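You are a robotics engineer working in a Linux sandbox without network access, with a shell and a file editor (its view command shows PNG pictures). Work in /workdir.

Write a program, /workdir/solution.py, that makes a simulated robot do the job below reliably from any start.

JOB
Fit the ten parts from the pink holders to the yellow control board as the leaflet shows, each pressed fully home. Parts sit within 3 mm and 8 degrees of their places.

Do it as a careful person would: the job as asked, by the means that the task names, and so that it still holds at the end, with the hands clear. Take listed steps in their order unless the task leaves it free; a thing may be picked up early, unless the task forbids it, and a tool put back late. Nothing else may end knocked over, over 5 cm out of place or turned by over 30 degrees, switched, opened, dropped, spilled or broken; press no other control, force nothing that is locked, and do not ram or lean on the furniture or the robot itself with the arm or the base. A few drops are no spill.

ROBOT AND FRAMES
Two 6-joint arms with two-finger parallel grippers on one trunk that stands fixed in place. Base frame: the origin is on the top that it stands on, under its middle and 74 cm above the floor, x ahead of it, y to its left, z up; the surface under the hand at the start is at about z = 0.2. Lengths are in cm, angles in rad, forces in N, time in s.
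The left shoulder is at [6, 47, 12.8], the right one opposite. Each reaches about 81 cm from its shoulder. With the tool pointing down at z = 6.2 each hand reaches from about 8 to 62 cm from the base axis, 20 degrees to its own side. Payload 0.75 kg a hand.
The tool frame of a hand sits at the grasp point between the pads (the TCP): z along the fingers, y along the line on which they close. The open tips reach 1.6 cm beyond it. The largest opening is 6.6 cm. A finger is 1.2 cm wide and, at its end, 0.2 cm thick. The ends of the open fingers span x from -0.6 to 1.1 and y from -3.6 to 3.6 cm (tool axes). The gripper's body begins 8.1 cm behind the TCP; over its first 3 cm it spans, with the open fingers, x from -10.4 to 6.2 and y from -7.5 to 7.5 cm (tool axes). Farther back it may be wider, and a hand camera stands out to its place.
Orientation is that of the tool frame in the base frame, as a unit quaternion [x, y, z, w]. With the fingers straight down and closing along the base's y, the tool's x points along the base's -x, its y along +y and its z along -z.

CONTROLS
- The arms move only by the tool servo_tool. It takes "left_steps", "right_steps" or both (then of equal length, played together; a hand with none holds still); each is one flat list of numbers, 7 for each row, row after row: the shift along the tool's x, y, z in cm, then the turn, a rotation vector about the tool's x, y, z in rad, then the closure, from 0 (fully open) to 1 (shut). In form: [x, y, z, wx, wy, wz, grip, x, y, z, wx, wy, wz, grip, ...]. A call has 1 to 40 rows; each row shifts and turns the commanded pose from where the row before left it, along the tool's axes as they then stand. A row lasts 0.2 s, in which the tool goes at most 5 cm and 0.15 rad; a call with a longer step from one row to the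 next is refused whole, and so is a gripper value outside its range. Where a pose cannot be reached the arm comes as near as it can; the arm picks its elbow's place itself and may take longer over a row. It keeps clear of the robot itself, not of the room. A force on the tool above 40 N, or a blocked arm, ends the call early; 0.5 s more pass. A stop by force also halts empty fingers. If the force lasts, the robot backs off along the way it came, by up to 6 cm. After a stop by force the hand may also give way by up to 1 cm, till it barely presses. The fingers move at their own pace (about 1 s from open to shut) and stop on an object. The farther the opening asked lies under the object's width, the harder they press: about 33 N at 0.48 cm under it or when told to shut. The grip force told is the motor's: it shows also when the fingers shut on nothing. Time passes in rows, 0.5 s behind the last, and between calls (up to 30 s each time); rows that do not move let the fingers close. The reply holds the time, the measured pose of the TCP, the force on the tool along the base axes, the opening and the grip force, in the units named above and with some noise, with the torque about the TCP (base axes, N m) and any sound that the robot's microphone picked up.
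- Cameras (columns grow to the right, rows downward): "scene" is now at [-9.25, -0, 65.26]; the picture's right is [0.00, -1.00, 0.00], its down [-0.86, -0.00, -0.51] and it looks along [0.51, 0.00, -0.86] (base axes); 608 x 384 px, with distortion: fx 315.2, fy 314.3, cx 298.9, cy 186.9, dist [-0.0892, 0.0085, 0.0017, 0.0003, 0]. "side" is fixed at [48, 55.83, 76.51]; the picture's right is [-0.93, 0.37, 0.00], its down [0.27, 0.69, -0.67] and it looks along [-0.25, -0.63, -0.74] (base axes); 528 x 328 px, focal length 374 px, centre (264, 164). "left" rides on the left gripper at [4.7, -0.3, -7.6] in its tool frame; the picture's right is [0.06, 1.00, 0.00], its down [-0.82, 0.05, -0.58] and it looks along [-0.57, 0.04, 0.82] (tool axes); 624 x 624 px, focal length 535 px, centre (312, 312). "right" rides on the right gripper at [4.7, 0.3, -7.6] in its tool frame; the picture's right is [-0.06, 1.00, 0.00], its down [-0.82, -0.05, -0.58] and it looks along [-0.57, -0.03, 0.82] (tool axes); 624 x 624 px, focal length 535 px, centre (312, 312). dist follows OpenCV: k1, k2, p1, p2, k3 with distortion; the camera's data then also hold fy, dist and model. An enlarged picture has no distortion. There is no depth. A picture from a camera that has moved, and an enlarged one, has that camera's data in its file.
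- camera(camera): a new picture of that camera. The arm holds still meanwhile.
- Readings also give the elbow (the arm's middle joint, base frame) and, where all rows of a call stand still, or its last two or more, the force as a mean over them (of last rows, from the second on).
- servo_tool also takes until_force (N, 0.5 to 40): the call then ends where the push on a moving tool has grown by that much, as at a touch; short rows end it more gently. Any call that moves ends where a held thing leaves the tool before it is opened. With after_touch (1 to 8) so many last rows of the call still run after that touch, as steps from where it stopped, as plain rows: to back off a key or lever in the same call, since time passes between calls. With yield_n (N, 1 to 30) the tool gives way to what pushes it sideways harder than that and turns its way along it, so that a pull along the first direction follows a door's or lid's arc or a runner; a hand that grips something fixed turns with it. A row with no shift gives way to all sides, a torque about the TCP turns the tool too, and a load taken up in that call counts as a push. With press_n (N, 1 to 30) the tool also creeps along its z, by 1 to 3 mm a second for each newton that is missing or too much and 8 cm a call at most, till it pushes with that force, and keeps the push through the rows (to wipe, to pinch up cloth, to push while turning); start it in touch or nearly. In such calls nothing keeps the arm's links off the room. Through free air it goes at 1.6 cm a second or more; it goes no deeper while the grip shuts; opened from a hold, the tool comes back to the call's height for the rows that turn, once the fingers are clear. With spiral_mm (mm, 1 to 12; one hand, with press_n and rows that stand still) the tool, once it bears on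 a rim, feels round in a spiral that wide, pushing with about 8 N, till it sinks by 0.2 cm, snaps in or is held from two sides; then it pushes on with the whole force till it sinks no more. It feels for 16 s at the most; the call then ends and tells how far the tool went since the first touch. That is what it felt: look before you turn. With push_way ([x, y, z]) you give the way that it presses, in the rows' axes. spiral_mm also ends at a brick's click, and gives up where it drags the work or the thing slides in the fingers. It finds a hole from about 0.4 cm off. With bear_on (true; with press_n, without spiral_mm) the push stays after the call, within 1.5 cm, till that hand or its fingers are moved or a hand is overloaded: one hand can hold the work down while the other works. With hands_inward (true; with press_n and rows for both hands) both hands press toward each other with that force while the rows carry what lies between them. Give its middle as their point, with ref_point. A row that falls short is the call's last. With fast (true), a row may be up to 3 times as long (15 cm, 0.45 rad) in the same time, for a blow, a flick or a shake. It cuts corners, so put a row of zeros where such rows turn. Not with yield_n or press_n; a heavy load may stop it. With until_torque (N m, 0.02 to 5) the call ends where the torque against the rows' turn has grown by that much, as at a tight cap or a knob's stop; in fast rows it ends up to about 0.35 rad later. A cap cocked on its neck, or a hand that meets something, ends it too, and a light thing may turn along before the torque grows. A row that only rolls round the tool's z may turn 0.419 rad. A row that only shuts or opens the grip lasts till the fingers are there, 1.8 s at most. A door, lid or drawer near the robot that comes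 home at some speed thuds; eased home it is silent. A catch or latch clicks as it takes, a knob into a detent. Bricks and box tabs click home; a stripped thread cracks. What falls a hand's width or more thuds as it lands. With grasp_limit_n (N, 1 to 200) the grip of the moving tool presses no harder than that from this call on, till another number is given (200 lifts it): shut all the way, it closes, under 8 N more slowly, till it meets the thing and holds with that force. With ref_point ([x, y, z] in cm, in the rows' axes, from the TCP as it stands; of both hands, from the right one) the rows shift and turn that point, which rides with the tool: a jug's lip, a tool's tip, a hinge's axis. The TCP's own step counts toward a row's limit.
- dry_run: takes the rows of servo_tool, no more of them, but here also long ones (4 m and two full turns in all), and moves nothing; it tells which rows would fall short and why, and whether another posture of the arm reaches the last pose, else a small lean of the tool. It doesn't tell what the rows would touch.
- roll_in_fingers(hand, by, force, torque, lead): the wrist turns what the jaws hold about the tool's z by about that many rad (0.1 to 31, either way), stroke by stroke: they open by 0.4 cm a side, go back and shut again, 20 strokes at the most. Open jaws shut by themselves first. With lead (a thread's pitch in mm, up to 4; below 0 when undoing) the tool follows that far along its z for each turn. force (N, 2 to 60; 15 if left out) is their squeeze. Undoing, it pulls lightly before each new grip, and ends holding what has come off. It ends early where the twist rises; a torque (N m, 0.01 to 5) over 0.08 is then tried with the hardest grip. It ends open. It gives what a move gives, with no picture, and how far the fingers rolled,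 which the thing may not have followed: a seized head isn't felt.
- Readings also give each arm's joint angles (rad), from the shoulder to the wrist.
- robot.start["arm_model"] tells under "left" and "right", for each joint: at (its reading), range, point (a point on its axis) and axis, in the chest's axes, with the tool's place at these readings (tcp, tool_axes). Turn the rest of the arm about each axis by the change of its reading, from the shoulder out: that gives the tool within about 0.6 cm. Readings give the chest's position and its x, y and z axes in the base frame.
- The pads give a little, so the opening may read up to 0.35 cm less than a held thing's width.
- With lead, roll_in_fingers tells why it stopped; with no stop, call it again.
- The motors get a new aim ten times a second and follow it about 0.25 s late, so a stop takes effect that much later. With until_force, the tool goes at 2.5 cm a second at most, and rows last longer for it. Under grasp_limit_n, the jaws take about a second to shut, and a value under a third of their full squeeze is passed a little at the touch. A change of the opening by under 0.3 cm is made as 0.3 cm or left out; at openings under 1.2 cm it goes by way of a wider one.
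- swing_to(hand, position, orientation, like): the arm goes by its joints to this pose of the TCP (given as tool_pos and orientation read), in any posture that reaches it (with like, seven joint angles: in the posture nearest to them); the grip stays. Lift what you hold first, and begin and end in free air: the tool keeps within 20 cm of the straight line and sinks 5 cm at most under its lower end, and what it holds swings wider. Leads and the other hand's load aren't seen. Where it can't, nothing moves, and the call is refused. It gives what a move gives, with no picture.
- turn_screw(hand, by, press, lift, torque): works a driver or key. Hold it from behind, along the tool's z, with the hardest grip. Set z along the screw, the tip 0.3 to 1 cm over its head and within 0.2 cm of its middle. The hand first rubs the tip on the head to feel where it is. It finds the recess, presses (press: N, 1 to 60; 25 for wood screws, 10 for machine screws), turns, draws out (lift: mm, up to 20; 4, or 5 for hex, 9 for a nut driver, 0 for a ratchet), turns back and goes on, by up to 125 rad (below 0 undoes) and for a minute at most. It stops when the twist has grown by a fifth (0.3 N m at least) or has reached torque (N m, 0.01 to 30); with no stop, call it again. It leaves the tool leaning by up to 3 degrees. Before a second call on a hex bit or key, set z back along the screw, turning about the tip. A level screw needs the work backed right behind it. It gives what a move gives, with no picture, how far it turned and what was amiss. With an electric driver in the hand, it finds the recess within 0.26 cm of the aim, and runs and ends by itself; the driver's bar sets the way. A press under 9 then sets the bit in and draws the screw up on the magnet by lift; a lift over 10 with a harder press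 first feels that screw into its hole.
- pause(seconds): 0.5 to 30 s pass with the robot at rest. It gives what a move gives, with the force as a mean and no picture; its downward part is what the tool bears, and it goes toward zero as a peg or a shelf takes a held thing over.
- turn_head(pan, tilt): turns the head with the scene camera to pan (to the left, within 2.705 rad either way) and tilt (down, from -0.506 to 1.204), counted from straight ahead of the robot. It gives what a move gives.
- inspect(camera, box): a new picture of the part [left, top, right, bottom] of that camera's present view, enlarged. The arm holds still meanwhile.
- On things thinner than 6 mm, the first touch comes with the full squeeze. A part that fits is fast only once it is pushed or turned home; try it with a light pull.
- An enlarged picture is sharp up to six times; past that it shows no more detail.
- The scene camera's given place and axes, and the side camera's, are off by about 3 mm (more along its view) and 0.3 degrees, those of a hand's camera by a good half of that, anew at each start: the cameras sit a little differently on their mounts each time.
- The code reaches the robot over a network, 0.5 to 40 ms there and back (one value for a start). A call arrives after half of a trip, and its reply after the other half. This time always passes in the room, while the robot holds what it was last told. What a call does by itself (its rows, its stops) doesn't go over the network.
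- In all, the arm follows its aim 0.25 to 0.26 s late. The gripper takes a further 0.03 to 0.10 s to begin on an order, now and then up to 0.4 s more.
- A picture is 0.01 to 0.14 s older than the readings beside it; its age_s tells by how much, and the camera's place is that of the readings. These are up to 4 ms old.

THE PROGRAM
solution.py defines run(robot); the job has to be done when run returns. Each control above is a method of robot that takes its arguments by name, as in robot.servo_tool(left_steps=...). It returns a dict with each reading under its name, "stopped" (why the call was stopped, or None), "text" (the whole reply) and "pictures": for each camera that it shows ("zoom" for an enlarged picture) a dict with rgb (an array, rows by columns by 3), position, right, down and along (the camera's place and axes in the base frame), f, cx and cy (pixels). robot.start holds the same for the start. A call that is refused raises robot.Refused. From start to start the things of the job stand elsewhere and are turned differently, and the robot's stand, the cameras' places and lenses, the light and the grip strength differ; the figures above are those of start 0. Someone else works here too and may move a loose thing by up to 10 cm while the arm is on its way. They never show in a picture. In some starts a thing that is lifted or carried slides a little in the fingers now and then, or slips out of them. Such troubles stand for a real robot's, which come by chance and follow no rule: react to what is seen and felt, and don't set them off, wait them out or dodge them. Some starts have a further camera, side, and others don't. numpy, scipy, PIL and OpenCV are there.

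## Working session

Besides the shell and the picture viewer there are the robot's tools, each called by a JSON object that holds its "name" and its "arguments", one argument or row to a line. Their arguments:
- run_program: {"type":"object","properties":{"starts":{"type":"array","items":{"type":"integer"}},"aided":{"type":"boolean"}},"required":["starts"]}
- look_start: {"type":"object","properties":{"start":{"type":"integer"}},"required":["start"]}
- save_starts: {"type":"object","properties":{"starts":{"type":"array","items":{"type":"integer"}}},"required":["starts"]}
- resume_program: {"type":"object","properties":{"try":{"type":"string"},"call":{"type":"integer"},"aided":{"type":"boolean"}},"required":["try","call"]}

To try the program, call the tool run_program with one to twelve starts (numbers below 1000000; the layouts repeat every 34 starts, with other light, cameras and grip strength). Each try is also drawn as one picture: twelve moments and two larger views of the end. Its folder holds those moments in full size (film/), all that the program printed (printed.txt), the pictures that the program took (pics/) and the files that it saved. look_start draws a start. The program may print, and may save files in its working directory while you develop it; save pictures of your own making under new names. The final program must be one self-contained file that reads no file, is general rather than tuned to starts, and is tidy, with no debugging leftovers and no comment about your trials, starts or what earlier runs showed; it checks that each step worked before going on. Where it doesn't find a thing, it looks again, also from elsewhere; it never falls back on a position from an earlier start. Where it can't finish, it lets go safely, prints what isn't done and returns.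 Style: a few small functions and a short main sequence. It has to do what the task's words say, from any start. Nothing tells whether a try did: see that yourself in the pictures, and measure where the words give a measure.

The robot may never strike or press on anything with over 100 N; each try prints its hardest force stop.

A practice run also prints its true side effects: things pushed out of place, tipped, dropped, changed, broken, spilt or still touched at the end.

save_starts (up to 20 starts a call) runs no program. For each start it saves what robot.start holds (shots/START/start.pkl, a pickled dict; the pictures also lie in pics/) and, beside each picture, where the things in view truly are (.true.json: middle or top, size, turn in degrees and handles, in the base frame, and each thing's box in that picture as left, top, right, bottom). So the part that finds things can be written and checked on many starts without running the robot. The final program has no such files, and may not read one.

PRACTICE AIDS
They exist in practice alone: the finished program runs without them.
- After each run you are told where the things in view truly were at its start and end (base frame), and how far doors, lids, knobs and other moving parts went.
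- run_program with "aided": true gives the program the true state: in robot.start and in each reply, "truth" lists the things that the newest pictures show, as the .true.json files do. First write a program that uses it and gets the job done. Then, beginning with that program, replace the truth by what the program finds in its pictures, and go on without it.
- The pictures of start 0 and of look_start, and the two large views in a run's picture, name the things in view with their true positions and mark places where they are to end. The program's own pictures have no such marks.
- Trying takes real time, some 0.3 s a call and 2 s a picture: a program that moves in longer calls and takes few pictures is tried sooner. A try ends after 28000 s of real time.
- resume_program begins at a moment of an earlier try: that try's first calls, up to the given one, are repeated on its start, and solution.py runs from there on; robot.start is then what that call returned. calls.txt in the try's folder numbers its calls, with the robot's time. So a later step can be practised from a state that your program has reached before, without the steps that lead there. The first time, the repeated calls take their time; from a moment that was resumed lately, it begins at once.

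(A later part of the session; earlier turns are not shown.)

{"name": "run_program", "arguments": {
  "starts": [46,47,48,49,50,51,52,53,54,55,56,57],
  "aided": true
}}

```text
start 46: the program ran to its end; ended at 1745 s after 1446 calls; force stops 0; side effects: none; picture: runs/033_start46/film.png
truly, at the start (base frame, cm): blue plug-in relay middle [45.6, 16.1, 1.5], turned 160.0 degrees; blue plug-in relay middle [21.7, 8.3, 1.5], turned -179.0 degrees; green controller card middle [34.2, -29.8, 3.2], turned -57.0 degrees; green blade fuse middle [47.4, -6.8, 0.6], turned 19.0 degrees; red blade fuse middle [41.0, -9.0, 0.8], turned -113.0 degrees; orange blade fuse middle [41.1, 26.5, 0.6], turned 171.0 degrees; green terminal plug middle [42.3, 1.5, 0.9], turned -8.0 degrees; grey terminal plug middle [47.2, 8.9, 0.9], turned 91.0 degrees; red display module middle [42.9, -20.1, 1.3], turned -113.0 degrees; black knob middle [46.3, -31.9, 1.0], turned 140.0 degrees; pink parts holder middle [33.4, 14.5, 1.1], turned -90.0 degrees; brass thumb nut middle [28.4, 27.2, 0.9], turned 90.0 degrees; pink parts holder middle [29.6, -32.7, 1.4], turned -57.0 degrees; control board leaflet middle [63.3, -1.5, 13.4], turned -89.0 degrees; ferrite bar middle [35.4, 36.0, 0.7], turned -94.0 degrees; copper secondary coil middle [26.6, 36.0, 1.2], turned -86.0 degrees
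truly, at the end (base frame, cm): blue plug-in relay middle [36.2, 0.8, 4.7], turned -89.0 degrees; blue plug-in relay middle [36.2, -4.8, 4.7], turned -90.0 degrees; green controller card middle [36.4, -12.8, 5.1], turned -90.0 degrees; green blade fuse middle [31.8, 0.8, 4.6], turned -90.0 degrees; red blade fuse middle [31.8, -4.8, 4.6], turned 90.0 degrees; orange blade fuse middle [31.8, -10.4, 4.6], turned 90.0 degrees; green terminal plug middle [27.6, 0.6, 4.2], turned -90.0 degrees; grey terminal plug middle [27.6, -4.8, 4.2], turned -90.0 degrees; red display module middle [27.6, -11.0, 4.0], turned -90.0 degrees; black knob middle [31.4, -15.8, 4.7], turned -95.0 degrees; pink parts holder middle [29.5, -32.9, 1.4], turned -57.0 degrees; copper secondary coil middle [26.6, 36.0, 1.2], turned -86.0 degrees; brass thumb nut middle [28.4, 27.2, 0.9], turned 90.0 degrees; ferrite bar middle [35.4, 36.0, 0.7], turned -94.0 degrees; transformer foot plate middle [27.9, 50.0, 4.2], turned -90.0 degrees; steel clamp yoke middle [37.4, 50.0, 0.7], turned -88.0 degrees
Setback: the grey plug does not go in
Setback: the grey plug does not go in
Setback: the grey plug does not go in
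All ten parts are fitted.

start 47: the program ran to its end; ended at 1228 s after 910 calls; force stops 0; side effects: none; picture: runs/033_start47/film.png
truly, at the start (base frame, cm): blue plug-in relay middle [46.6, 24.4, 1.5], turned -20.0 degrees; blue plug-in relay middle [14.4, 15.4, 1.3], turned 27.0 degrees; green controller card middle [29.9, -30.9, 3.2], turned -122.0 degrees; green blade fuse middle [40.6, -3.2, 0.6], turned -128.0 degrees; red blade fuse middle [41.5, -10.1, 0.6], turned 131.0 degrees; orange blade fuse middle [40.7, 9.4, 0.6], turned 21.0 degrees; green terminal plug middle [39.7, 15.4, 0.9], turned -75.0 degrees; grey terminal plug middle [17.8, 5.7, 0.9], turned 49.0 degrees; red display module middle [17.2, -0.4, 1.2], turned 118.0 degrees; black knob middle [41.8, -14.7, 1.0], turned 163.0 degrees; pink parts holder middle [28.5, 19.5, 1.1], turned -90.0 degrees; pink parts holder middle [25.3, -28.0, 1.4], turned -122.0 degrees; control board leaflet middle [57.5, -6.7, 13.4], turned -89.0 degrees; brass thumb nut middle [23.4, 32.2, 0.9], turned 90.0 degrees; ferrite bar middle [30.5, 41.0, 0.7], turned -94.0 degrees; copper secondary coil middle [21.6, 41.0, 1.2], turned -86.0 degrees
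truly, at the end (base frame, cm): blue plug-in relay middle [31.2, 0.2, 4.7], turned -90.0 degrees; blue plug-in relay middle [31.2, 5.8, 4.7], turned -91.0 degrees; green controller card middle [31.4, -7.8, 5.1], turned -90.0 degrees; green blade fuse middle [26.7, 5.8, 4.6], turned -90.0 degrees; red blade fuse middle [26.8, 0.2, 4.6], turned 90.0 degrees; orange blade fuse middle [26.7, -5.4, 4.6], turned 90.0 degrees; green terminal plug middle [22.5, 5.6, 4.2], turned -90.0 degrees; grey terminal plug middle [22.5, 0.2, 4.2], turned -90.0 degrees; red display module middle [22.5, -6.0, 4.0], turned -90.0 degrees; black knob middle [26.3, -10.8, 4.7], turned 108.0 degrees; copper secondary coil middle [21.6, 41.0, 1.2], turned -86.0 degrees; brass thumb nut middle [23.4, 32.2, 0.9], turned 90.0 degrees; pink parts holder middle [25.1, -28.0, 1.4], turned -123.0 degrees; ferrite bar middle [30.5, 41.0, 0.7], turned -94.0 degrees; pink parts holder middle [28.5, 19.5, 1.1], turned -90.0 degrees; transformer foot plate middle [23.0, 55.0, 4.2], turned -90.0 degrees
All ten parts are fitted.

start 48: the program ran to its end; ended at 2050 s after 1219 calls; force stops 0; side effects: none; picture: runs/033_start48/film.png
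truly, at the start (base frame, cm): blue plug-in relay middle [40.0, 6.3, 1.5], turned 113.0 degrees; blue plug-in relay middle [38.8, -11.0, 1.5], turned -77.0 degrees; green controller card middle [37.2, -21.7, 3.2], turned -77.0 degrees; green blade fuse middle [42.1, 20.0, 0.6], turned -173.0 degrees; red blade fuse middle [16.8, -22.9, 0.5], turned -88.0 degrees; orange blade fuse middle [9.3, 14.2, 0.4], turned -110.0 degrees; green terminal plug middle [15.2, 3.3, 0.7], turned -167.0 degrees; grey terminal plug middle [36.7, 7.6, 1.4], turned 114.0 degrees; red display module middle [20.2, -32.9, 1.1], turned 38.0 degrees; black knob middle [15.0, -10.4, 1.0], turned -87.0 degrees; transformer leaflet middle [53.8, 55.0, 13.4], turned -90.0 degrees; pink parts holder middle [32.0, -23.0, 1.4], turned -77.0 degrees; steel clamp yoke middle [32.4, 55.0, 0.7], turned -88.0 degrees; ferrite bar middle [30.4, 41.0, 0.7], turned -94.0 degrees; copper secondary coil middle [21.6, 41.0, 1.2], turned -86.0 degrees; transformer foot plate middle [22.9, 55.0, 4.2], turned -90.0 degrees
truly, at the end (base frame, cm): blue plug-in relay middle [31.2, 0.2, 4.7], turned -90.0 degrees; blue plug-in relay middle [31.2, 5.8, 4.7], turned -90.0 degrees; green controller card middle [31.4, -7.8, 5.1], turned -90.0 degrees; green blade fuse middle [26.7, 5.8, 4.6], turned -90.0 degrees; red blade fuse middle [26.8, 0.2, 4.6], turned -90.0 degrees; orange blade fuse middle [26.8, -5.4, 4.6], turned 90.0 degrees; green terminal plug middle [22.5, 5.6, 4.2], turned -90.0 degrees; grey terminal plug middle [22.5, 0.2, 4.2], turned -90.0 degrees; red display module middle [22.5, -6.0, 4.1], turned -90.0 degrees; black knob middle [26.4, -10.8, 4.7], turned 72.0 degrees; brass thumb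 nut middle [23.4, 32.2, 0.9], turned 90.0 degrees; copper secondary coil middle [21.6, 41.0, 1.2], turned -86.0 degrees; ferrite bar middle [30.4, 41.0, 0.7], turned -94.0 degrees; pink parts holder middle [31.6, -23.2, 1.4], turned -77.0 degrees; pink parts holder middle [28.4, 19.5, 1.1], turned -90.0 degrees; transformer foot plate middle [22.9, 55.0, 4.2], turned -90.0 degrees
Setback: the green fuse has to be taken anew from the table
Setback: lost sight of the green plug
Setback: the green plug has to be taken anew from the table
Setback: the grey plug has to be taken anew from the table
Setback: the grey plug has to be taken anew from the table
Setback: the grey plug has to be taken anew from the table
Setback: no clear way for the right arm
Setback: the knob has to be taken anew from the table
Setback: the knob has to be taken anew from the table
All ten parts are fitted.

start 49: the program ran to its end; ended at 1380 s after 1013 calls; force stops 0; side effects: none; picture: runs/033_start49/film.png
truly, at the start (base frame, cm): blue plug-in relay middle [40.2, 27.1, 1.5], turned -97.0 degrees; blue plug-in relay middle [38.7, 5.0, 1.5], turned 9.0 degrees; green controller card middle [33.9, -23.5, 3.2], turned -90.0 degrees; green blade fuse middle [16.7, -4.2, 0.5], turned 7.0 degrees; red blade fuse middle [41.4, -20.7, 0.6], turned 2.0 degrees; orange blade fuse middle [37.6, -4.9, 0.6], turned -64.0 degrees; green terminal plug middle [39.7, 10.5, 0.9], turned 162.0 degrees; grey terminal plug middle [18.7, 21.2, 0.9], turned 25.0 degrees; red display module middle [15.9, -20.7, 1.0], turned -147.0 degrees; black knob middle [39.2, -13.7, 1.0], turned 5.0 degrees; pink parts holder middle [28.5, -23.5, 1.4], turned -90.0 degrees; pink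 parts holder middle [30.7, 17.6, 1.1], turned -91.0 degrees; control board leaflet middle [54.8, 3.7, 13.4], turned -88.0 degrees; brass thumb nut middle [23.4, 32.2, 0.9], turned 90.0 degrees; copper secondary coil middle [21.6, 41.0, 1.2], turned -86.0 degrees; ferrite bar middle [30.4, 41.0, 0.7], turned -94.0 degrees
truly, at the end (base frame, cm): blue plug-in relay middle [31.1, 0.2, 4.7], turned -90.0 degrees; blue plug-in relay middle [31.2, 5.8, 4.7], turned -89.0 degrees; green controller card middle [31.4, -7.8, 5.1], turned -90.0 degrees; green blade fuse middle [26.8, 5.8, 4.6], turned -90.0 degrees; red blade fuse middle [26.7, 0.2, 4.6], turned -90.0 degrees; orange blade fuse middle [26.7, -5.4, 4.6], turned -90.0 degrees; green terminal plug middle [22.5, 5.6, 4.2], turned -90.0 degrees; grey terminal plug middle [22.5, 0.2, 4.2], turned -90.0 degrees; red display module middle [22.5, -6.0, 4.0], turned -90.0 degrees; black knob middle [26.4, -10.8, 4.7], turned -54.0 degrees; brass thumb nut middle [23.4, 32.2, 0.9], turned 90.0 degrees; copper secondary coil middle [21.6, 41.0, 1.2], turned -86.0 degrees; ferrite bar middle [30.4, 41.0, 0.7], turned -94.0 degrees; pink parts holder middle [28.1, -23.7, 1.4], turned -90.0 degrees; transformer foot plate middle [22.9, 55.0, 4.2], turned -90.0 degrees; pink parts holder middle [30.6, 17.6, 1.1], turned -91.0 degrees
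Setback: the relay K2 has to be taken anew from the table
All ten parts are fitted.

start 50: the program ran to its end; ended at 1441 s after 948 calls; force stops 0; side effects: none; picture: runs/033_start50/film.png
truly, at the start (base frame, cm): blue plug-in relay middle [43.6, 1.3, 1.5], turned -110.0 degrees; blue plug-in relay middle [27.1, 11.2, 1.9], turned 90.0 degrees; green controller card middle [38.8, -29.1, 3.2], turned -116.0 degrees; green blade fuse middle [16.1, 20.3, 0.5], turned 44.0 degrees; red blade fuse middle [37.7, -13.4, 0.6], turned 90.0 degrees; orange blade fuse middle [41.2, 21.3, 0.6], turned 7.0 degrees; green terminal plug middle [41.3, 12.3, 0.9], turned -114.0 degrees; grey terminal plug middle [17.4, 4.7, 0.9], turned -30.0 degrees; red display module middle [18.3, -19.0, 1.2], turned 157.0 degrees; black knob middle [19.6, -32.3, 1.0], turned 10.0 degrees; control board leaflet middle [57.3, 8.7, 13.4], turned -89.0 degrees; pink parts holder middle [28.4, 19.5, 1.1], turned -90.0 degrees; pink parts holder middle [34.0, -26.7, 1.4], turned -116.0 degrees; brass thumb nut middle [23.4, 32.2, 0.9], turned 90.0 degrees; ferrite bar middle [30.4, 41.0, 0.7], turned -94.0 degrees; copper secondary coil middle [21.6, 41.0, 1.2], turned -86.0 degrees
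truly, at the end (base frame, cm): blue plug-in relay middle [31.2, 5.8, 4.7], turned -90.0 degrees; blue plug-in relay middle [31.1, 0.2, 4.7], turned -90.0 degrees; green controller card middle [31.4, -7.8, 5.1], turned -90.0 degrees; green blade fuse middle [26.7, 5.8, 4.6], turned 90.0 degrees; red blade fuse middle [26.7, 0.2, 4.6], turned -90.0 degrees; orange blade fuse middle [26.8, -5.4, 4.6], turned 90.0 degrees; green terminal plug middle [22.5, 5.6, 4.2], turned -90.0 degrees; grey terminal plug middle [22.5, 0.2, 4.2], turned -91.0 degrees; red display module middle [22.6, -6.0, 4.0], turned -90.0 degrees; black knob middle [26.4, -10.8, 4.7], turned 77.0 degrees; brass thumb nut middle [23.4, 32.2, 0.9], turned 90.0 degrees; copper secondary coil middle [21.6, 41.0, 1.2], turned -86.0 degrees; ferrite bar middle [30.4, 41.0, 0.7], turned -94.0 degrees; pink parts holder middle [33.8, -26.8, 1.4], turned -116.0 degrees; pink parts holder middle [28.4, 19.5, 1.1], turned -90.0 degrees; transformer foot plate middle [22.9, 55.0, 4.2], turned -90.0 degrees
Setback: the knob is not where it seemed to be
Setback: the knob has to be taken anew from the table
Setback: the knob has to be taken anew from the table
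All ten parts are fitted.

start 51: the program ran to its end; ended at 1865 s after 1245 calls; force stops 1, the hardest at 43 N; side effects: none; picture: runs/033_start51/film.png
truly, at the start (base frame, cm): blue plug-in relay middle [31.3, 6.6, 1.5], turned 179.0 degrees; blue plug-in relay middle [46.9, -8.4, 1.5], turned 98.0 degrees; green controller card middle [40.8, -30.1, 3.2], turned -87.0 degrees; green blade fuse middle [46.0, -19.7, 0.6], turned -75.0 degrees; red blade fuse middle [55.7, -25.9, 0.6], turned -159.0 degrees; orange blade fuse middle [43.9, 13.6, 0.6], turned 124.0 degrees; green terminal plug middle [22.8, 18.7, 0.9], turned -17.0 degrees; grey terminal plug middle [43.9, 3.7, 0.9], turned 76.0 degrees; red display module middle [22.0, -29.3, 1.1], turned 2.0 degrees; black knob middle [43.1, -1.6, 1.0], turned -15.0 degrees; pink parts holder middle [35.5, -30.3, 1.4], turned -87.0 degrees; pink parts holder middle [33.5, 14.5, 1.1], turned -90.0 degrees; brass thumb nut middle [28.4, 27.2, 0.9], turned 90.0 degrees; control board leaflet middle [62.9, 4.7, 13.4], turned -92.0 degrees; copper secondary coil middle [26.6, 36.0, 1.2], turned -86.0 degrees; ferrite bar middle [35.5, 36.0, 0.7], turned -94.0 degrees
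truly, at the end (base frame, cm): blue plug-in relay middle [36.2, 0.8, 4.7], turned -90.0 degrees; blue plug-in relay middle [36.2, -4.8, 4.7], turned -90.0 degrees; green controller card middle [36.4, -12.8, 5.1], turned -90.0 degrees; green blade fuse middle [31.8, 0.8, 4.6], turned -90.0 degrees; red blade fuse middle [55.7, -25.9, 0.6], turned -159.0 degrees; orange blade fuse middle [31.8, -10.4, 4.6], turned 90.0 degrees; green terminal plug middle [27.5, 0.6, 4.2], turned -90.0 degrees; grey terminal plug middle [27.5, -4.8, 4.2], turned -91.0 degrees; red display module middle [27.5, -11.0, 4.0], turned -90.0 degrees; black knob middle [31.3, -15.8, 4.7], turned -12.0 degrees; copper secondary coil middle [26.6, 36.0, 1.2], turned -86.0 degrees; pink parts holder middle [35.3, -30.4, 1.4], turned -87.0 degrees; brass thumb nut middle [28.4, 27.2, 0.9], turned 90.0 degrees; ferrite bar middle [35.5, 36.0, 0.7], turned -94.0 degrees; transformer foot plate middle [28.0, 50.0, 4.2], turned -90.0 degrees; steel clamp yoke middle [37.5, 50.0, 0.7], turned -88.0 degrees
Setback: the green fuse is not where it seemed to be
Setback: the red fuse is not where it seemed to be
Setback: the red fuse is not where it seemed to be
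Setback: the red fuse is not where it seemed to be
Setback: the red fuse is not where it seemed to be
Setback: the red fuse is not where it seemed to be
Setback: the red fuse is not where it seemed to be
Setback: the right arm met something
Setback: the left arm met something
Setback: the knob has to be taken anew from the table
Not done: red fuse

start 52: the program ran to its end; ended at 1294 s after 958 calls; force stops 0; side effects: none; picture: runs/033_start52/film.png
truly, at the start (base frame, cm): blue plug-in relay middle [36.3, 2.2, 1.5], turned 179.0 degrees; blue plug-in relay middle [48.5, 18.5, 1.5], turned -86.0 degrees; green controller card middle [38.9, -33.5, 3.2], turned -90.0 degrees; green blade fuse middle [44.5, -18.6, 0.6], turned -15.0 degrees; red blade fuse middle [23.2, -29.7, 0.6], turned -138.0 degrees; orange blade fuse middle [22.4, 2.8, 0.6], turned 96.0 degrees; green terminal plug middle [24.0, 14.3, 0.9], turned 103.0 degrees; grey terminal plug middle [47.8, 10.0, 0.9], turned -127.0 degrees; red display module middle [45.7, -39.0, 1.3], turned 177.0 degrees; black knob middle [44.1, -25.2, 1.0], turned 155.0 degrees; transformer leaflet middle [58.8, 45.0, 13.4], turned -90.0 degrees; steel clamp yoke middle [37.4, 45.0, 0.7], turned -88.0 degrees; pink parts holder middle [33.5, -33.5, 1.4], turned -90.0 degrees; transformer foot plate middle [27.9, 45.0, 4.2], turned -90.0 degrees; yellow primary coil middle [34.0, 59.0, 1.2], turned -95.0 degrees; three-legged ferrite core middle [25.4, 59.5, 2.9], turned -87.0 degrees
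truly, at the end (base frame, cm): blue plug-in relay middle [36.2, -4.2, 4.7], turned -90.0 degrees; blue plug-in relay middle [36.2, -9.8, 4.7], turned -90.0 degrees; green controller card middle [36.4, -17.8, 5.1], turned -90.0 degrees; green blade fuse middle [31.8, -4.2, 4.6], turned -90.0 degrees; red blade fuse middle [31.7, -9.8, 4.6], turned -90.0 degrees; orange blade fuse middle [31.8, -15.4, 4.6], turned 90.0 degrees; green terminal plug middle [27.5, -4.4, 4.2], turned -90.0 degrees; grey terminal plug middle [27.5, -9.8, 4.2], turned -90.0 degrees; red display module middle [27.6, -16.0, 4.0], turned -90.0 degrees; black knob middle [31.4, -20.8, 4.7], turned -87.0 degrees; pink parts holder middle [33.2, -33.7, 1.4], turned -91.0 degrees; copper secondary coil middle [26.6, 31.0, 1.2], turned -86.0 degrees; transformer foot plate middle [27.9, 45.0, 4.2], turned -90.0 degrees; ferrite bar middle [35.4, 31.0, 0.7], turned -94.0 degrees; brass thumb nut middle [28.4, 22.2, 0.9], turned 90.0 degrees; steel clamp yoke middle [37.4, 45.0, 0.7], turned -88.0 degrees
Setback: the display has to be taken anew from the table
All ten parts are fitted.

start 53: the program ran to its end; ended at 1551 s after 1215 calls; force stops 1, the hardest at 41 N; side effects: none; picture: runs/033_start53/film.png
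truly, at the start (base frame, cm): blue plug-in relay middle [38.1, 18.4, 1.5], turned -45.0 degrees; blue plug-in relay middle [16.7, -12.6, 1.5], turned 164.0 degrees; green controller card middle [26.9, -23.4, 3.2], turned -65.0 degrees; green blade fuse middle [40.7, 10.3, 0.6], turned -5.0 degrees; red blade fuse middle [36.8, -25.6, 0.6], turned -54.0 degrees; orange blade fuse middle [39.3, 1.2, 0.6], turned 134.0 degrees; green terminal plug middle [32.2, 27.0, 0.9], turned -173.0 degrees; grey terminal plug middle [20.1, 11.6, 0.9], turned 78.0 degrees; red display module middle [38.8, -4.4, 1.1], turned -89.0 degrees; black knob middle [24.6, -16.6, 1.0], turned 158.0 degrees; pink parts holder middle [24.1, 18.3, 1.1], turned -96.0 degrees; pink parts holder middle [22.0, -25.7, 1.4], turned -65.0 degrees; control board leaflet middle [56.4, -2.9, 13.4], turned -89.0 degrees; brass thumb nut middle [23.4, 32.2, 0.9], turned 90.0 degrees; ferrite bar middle [30.5, 41.0, 0.7], turned -94.0 degrees; copper secondary coil middle [21.6, 41.0, 1.2], turned -86.0 degrees
truly, at the end (base frame, cm): blue plug-in relay middle [31.1, 5.8, 4.7], turned -90.0 degrees; blue plug-in relay middle [31.2, 0.2, 4.7], turned -90.0 degrees; green controller card middle [31.4, -7.8, 5.1], turned -90.0 degrees; green blade fuse middle [26.7, 5.8, 4.6], turned 90.0 degrees; red blade fuse middle [26.8, 0.2, 4.6], turned -90.0 degrees; orange blade fuse middle [26.7, -5.4, 4.6], turned 90.0 degrees; green terminal plug middle [22.5, 5.6, 4.2], turned -90.0 degrees; grey terminal plug middle [22.6, 0.2, 4.2], turned -89.0 degrees; red display module middle [22.6, -6.0, 4.0], turned -90.0 degrees; black knob middle [26.4, -10.8, 4.7], turned -50.0 degrees; brass thumb nut middle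 [23.4, 32.2, 0.9], turned 90.0 degrees; copper secondary coil middle [21.6, 41.0, 1.2], turned -86.0 degrees; ferrite bar middle [30.5, 41.0, 0.7], turned -94.0 degrees; pink parts holder middle [21.8, -26.0, 1.4], turned -65.0 degrees; pink parts holder middle [24.1, 18.3, 1.1], turned -96.0 degrees; transformer foot plate middle [23.0, 55.0, 4.2], turned -90.0 degrees
Setback: the grey plug does not go in
All ten parts are fitted.

start 54: the program ran to its end; ended at 1603 s after 1119 calls; force stops 10, the hardest at 60 N; side effects: none; picture: runs/033_start54/film.png
truly, at the start (base frame, cm): blue plug-in relay middle [15.6, 10.8, 1.4], turned 180.0 degrees; blue plug-in relay middle [41.7, -6.2, 1.5], turned -111.0 degrees; green controller card middle [31.2, -25.0, 3.2], turned -96.0 degrees; green blade fuse middle [17.8, 27.7, 0.6], turned -17.0 degrees; red blade fuse middle [22.9, -16.0, 0.9], turned 106.0 degrees; orange blade fuse middle [19.0, 3.8, 0.9], turned 68.0 degrees; green terminal plug middle [33.3, 10.9, 1.3], turned 177.0 degrees; grey terminal plug middle [39.0, -0.2, 0.9], turned -26.0 degrees; red display module middle [35.9, -7.1, 1.2], turned -75.0 degrees; black knob middle [38.0, -30.0, 1.0], turned 150.0 degrees; pink parts holder middle [25.9, -24.4, 1.4], turned -96.0 degrees; pink parts holder middle [28.4, 19.5, 1.1], turned -90.0 degrees; control board leaflet middle [57.1, 4.0, 13.4], turned -93.0 degrees; brass thumb nut middle [23.4, 32.2, 0.9], turned 90.0 degrees; ferrite bar middle [30.4, 41.0, 0.7], turned -94.0 degrees; copper secondary coil middle [21.6, 41.0, 1.2], turned -86.0 degrees
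truly, at the end (base frame, cm): blue plug-in relay middle [31.2, 0.2, 4.7], turned -89.0 degrees; blue plug-in relay middle [31.2, 5.8, 4.8], turned -90.0 degrees; green controller card middle [31.4, -7.8, 5.1], turned -90.0 degrees; green blade fuse middle [26.7, 5.8, 4.6], turned -90.0 degrees; red blade fuse middle [26.8, 0.2, 4.6], turned -90.0 degrees; orange blade fuse middle [19.0, 3.8, 0.9], turned 68.0 degrees; green terminal plug middle [22.6, 5.6, 4.2], turned -90.0 degrees; grey terminal plug middle [22.6, 0.2, 4.2], turned -90.0 degrees; red display module middle [22.6, -6.0, 4.0], turned -90.0 degrees; black knob middle [26.4, -10.8, 4.7], turned -121.0 degrees; copper secondary coil middle [21.6, 41.0, 1.2], turned -86.0 degrees; brass thumb nut middle [23.4, 32.2, 0.9], turned 90.0 degrees; ferrite bar middle [30.4, 41.0, 0.7], turned -94.0 degrees; pink parts holder middle [25.6, -24.7, 1.4], turned -96.0 degrees; pink parts holder middle [28.4, 19.5, 1.1], turned -90.0 degrees; transformer foot plate middle [22.9, 55.0, 4.2], turned -90.0 degrees
Setback: the orange fuse is not where it seemed to be
Setback: the right arm was held up
While clearing the hands: the right arm was held up
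While clearing the hands: the right arm was held up
While clearing the hands: the right arm was held up
Setback: the right arm was held up
While clearing the hands: the right arm was held up
Setback: the orange fuse is not where it seemed to be
Setback: the orange fuse is not where it seemed to be
Setback: the orange fuse is not where it seemed to be
Setback: the relay K1 has to be taken anew from the table
Setback: the green plug has to be taken anew from the table
Setback: the display has to be taken anew from the table
Not done: orange fuse

start 55: the program ran to its end; ended at 1445 s after 969 calls; force stops 0; side effects: none; picture: runs/033_start55/film.png
truly, at the start (base frame, cm): blue plug-in relay middle [16.1, 18.1, 1.4], turned -180.0 degrees; blue plug-in relay middle [32.6, 11.3, 1.6], turned 77.0 degrees; green controller card middle [24.6, -29.3, 3.2], turned -127.0 degrees; green blade fuse middle [49.6, 16.7, 0.6], turned 164.0 degrees; red blade fuse middle [17.9, 3.3, 0.6], turned -24.0 degrees; orange blade fuse middle [44.9, 11.1, 0.6], turned 82.0 degrees; green terminal plug middle [17.7, -8.0, 0.9], turned -81.0 degrees; grey terminal plug middle [27.0, 11.0, 1.2], turned 100.0 degrees; red display module middle [38.7, 0.6, 1.3], turned 121.0 degrees; black knob middle [19.7, -15.7, 1.1], turned 98.0 degrees; pink parts holder middle [28.4, 19.5, 1.1], turned -90.0 degrees; control board leaflet middle [53.0, -13.9, 13.4], turned -87.0 degrees; pink parts holder middle [20.3, -26.0, 1.4], turned -127.0 degrees; brass thumb nut middle [23.4, 32.2, 0.9], turned 90.0 degrees; ferrite bar middle [30.4, 41.0, 0.7], turned -94.0 degrees; copper secondary coil middle [21.6, 41.0, 1.2], turned -86.0 degrees
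truly, at the end (base frame, cm): blue plug-in relay middle [31.1, 5.8, 4.8], turned -90.0 degrees; blue plug-in relay middle [31.2, 0.2, 4.7], turned -90.0 degrees; green controller card middle [31.3, -7.8, 5.1], turned -90.0 degrees; green blade fuse middle [26.7, 5.8, 4.6], turned 90.0 degrees; red blade fuse middle [26.8, 0.2, 4.6], turned -90.0 degrees; orange blade fuse middle [26.8, -5.4, 4.6], turned 90.0 degrees; green terminal plug middle [22.5, 5.6, 4.2], turned -90.0 degrees; grey terminal plug middle [22.6, 0.2, 4.2], turned -90.0 degrees; red display module middle [22.6, -6.0, 4.0], turned -90.0 degrees; black knob middle [26.4, -10.8, 4.7], turned 76.0 degrees; brass thumb nut middle [23.4, 32.2, 0.9], turned 90.0 degrees; copper secondary coil middle [21.6, 41.0, 1.2], turned -86.0 degrees; ferrite bar middle [30.4, 41.0, 0.7], turned -94.0 degrees; pink parts holder middle [20.1, -26.2, 1.4], turned -127.0 degrees; pink parts holder middle [28.4, 19.5, 1.1], turned -90.0 degrees; transformer foot plate middle [22.9, 55.0, 4.2], turned -90.0 degrees
All ten parts are fitted.

start 56: the program ran to its end; ended at 1422 s after 1048 calls; force stops 0; side effects: none; picture: runs/033_start56/film.png
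truly, at the start (base frame, cm): blue plug-in relay middle [17.1, 20.5, 1.5], turned 174.0 degrees; blue plug-in relay middle [30.7, -15.2, 1.8], turned -91.0 degrees; green controller card middle [38.2, -29.2, 3.2], turned -108.0 degrees; green blade fuse middle [42.0, 17.4, 0.6], turned -138.0 degrees; red blade fuse middle [45.8, -24.1, 0.6], turned 156.0 degrees; orange blade fuse middle [40.5, 0.5, 0.6], turned -16.0 degrees; green terminal plug middle [17.7, 5.7, 1.0], turned 144.0 degrees; grey terminal plug middle [39.9, 9.3, 0.9], turned -18.0 degrees; red display module middle [24.7, -19.3, 1.3], turned 52.0 degrees; black knob middle [43.2, -11.9, 1.0], turned -26.0 degrees; pink parts holder middle [33.0, -27.5, 1.4], turned -108.0 degrees; pink parts holder middle [28.5, 19.5, 1.1], turned -90.0 degrees; control board leaflet middle [56.2, 1.0, 13.4], turned -89.0 degrees; brass thumb nut middle [23.4, 32.2, 0.9], turned 90.0 degrees
truly, at the end (base frame, cm): blue plug-in relay middle [31.2, 0.2, 4.7], turned -90.0 degrees; blue plug-in relay middle [31.2, 5.8, 4.7], turned -90.0 degrees; green controller card middle [31.4, -7.8, 5.1], turned -90.0 degrees; green blade fuse middle [26.8, 5.8, 4.6], turned 90.0 degrees; red blade fuse middle [26.8, 0.2, 4.6], turned 90.0 degrees; orange blade fuse middle [26.7, -5.4, 4.6], turned 90.0 degrees; green terminal plug middle [22.5, 5.6, 4.2], turned -90.0 degrees; grey terminal plug middle [22.6, 0.2, 4.2], turned -90.0 degrees; red display module middle [22.6, -6.0, 4.0], turned -90.0 degrees; black knob middle [26.3, -10.8, 4.7], turned -84.0 degrees; brass thumb nut middle [23.4, 32.2, 0.9], turned 90.0 degrees; copper secondary coil middle [21.6, 41.0, 1.2], turned -86.0 degrees; pink parts holder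 middle [33.1, -27.5, 1.4], turned -108.0 degrees; ferrite bar middle [30.5, 41.0, 0.7], turned -94.0 degrees; pink parts holder middle [28.5, 19.5, 1.1], turned -90.0 degrees; transformer foot plate middle [23.0, 55.0, 4.2], turned -90.0 degrees
Setback: the left arm met something
Setback: the green plug has to be taken anew from the table
All ten parts are fitted.

start 57: the program ran to its end; ended at 1616 s after 1160 calls; force stops 0; side effects: none; picture: runs/033_start57/film.png
truly, at the start (base frame, cm): blue plug-in relay middle [36.3, -3.2, 1.6], turned -11.0 degrees; blue plug-in relay middle [17.1, 9.2, 1.5], turned 171.0 degrees; green controller card middle [30.1, -30.3, 3.2], turned -96.0 degrees; green blade fuse middle [42.6, 20.6, 0.6], turned -42.0 degrees; red blade fuse middle [16.7, -13.6, 0.5], turned -13.0 degrees; orange blade fuse middle [14.4, 16.2, 0.4], turned 90.0 degrees; green terminal plug middle [35.8, 3.1, 1.2], turned -175.0 degrees; grey terminal plug middle [28.2, 6.9, 0.9], turned 82.0 degrees; red display module middle [40.5, -19.8, 1.3], turned 48.0 degrees; black knob middle [28.4, -20.7, 1.0], turned 31.0 degrees; pink parts holder middle [28.5, 14.5, 1.1], turned -90.0 degrees; pink parts holder middle [24.7, -29.8, 1.4], turned -96.0 degrees; control board leaflet middle [53.6, -9.7, 13.4], turned -88.0 degrees; brass thumb nut middle [23.4, 27.2, 0.9], turned 90.0 degrees; ferrite bar middle [30.5, 36.0, 0.7], turned -94.0 degrees; copper secondary coil middle [21.6, 36.0, 1.2], turned -86.0 degrees
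truly, at the end (base frame, cm): blue plug-in relay middle [31.2, 0.8, 4.7], turned -90.0 degrees; blue plug-in relay middle [31.2, -4.8, 4.7], turned -89.0 degrees; green controller card middle [31.4, -12.8, 5.1], turned -90.0 degrees; green blade fuse middle [26.7, 0.8, 4.6], turned -90.0 degrees; red blade fuse middle [26.8, -4.8, 4.6], turned -90.0 degrees; orange blade fuse middle [26.8, -10.4, 4.6], turned 90.0 degrees; green terminal plug middle [22.5, 0.6, 4.2], turned -90.0 degrees; grey terminal plug middle [22.6, -4.8, 4.2], turned -90.0 degrees; red display module middle [22.5, -11.0, 4.0], turned -90.0 degrees; black knob middle [26.3, -15.8, 4.7], turned -146.0 degrees; copper secondary coil middle [21.6, 36.0, 1.2], turned -86.0 degrees; ferrite bar middle [30.5, 36.0, 0.7], turned -94.0 degrees; pink parts holder middle [24.5, -30.0, 1.4], turned -96.0 degrees; brass thumb nut middle [23.4, 27.2, 0.9], turned 90.0 degrees; transformer foot plate middle [23.0, 50.0, 4.2], turned -90.0 degrees; steel clamp yoke middle [32.5, 50.0, 0.7], turned -88.0 degrees
Setback: the relay K1 is not where it seemed to be
Setback: the relay K1 is not where it seemed to be
Setback: the relay K1 is not where it seemed to be
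Setback: the relay K1 is not where it seemed to be
Setback: the green plug does not go in
Setback: missed the grey plug
All ten parts are fitted.
```

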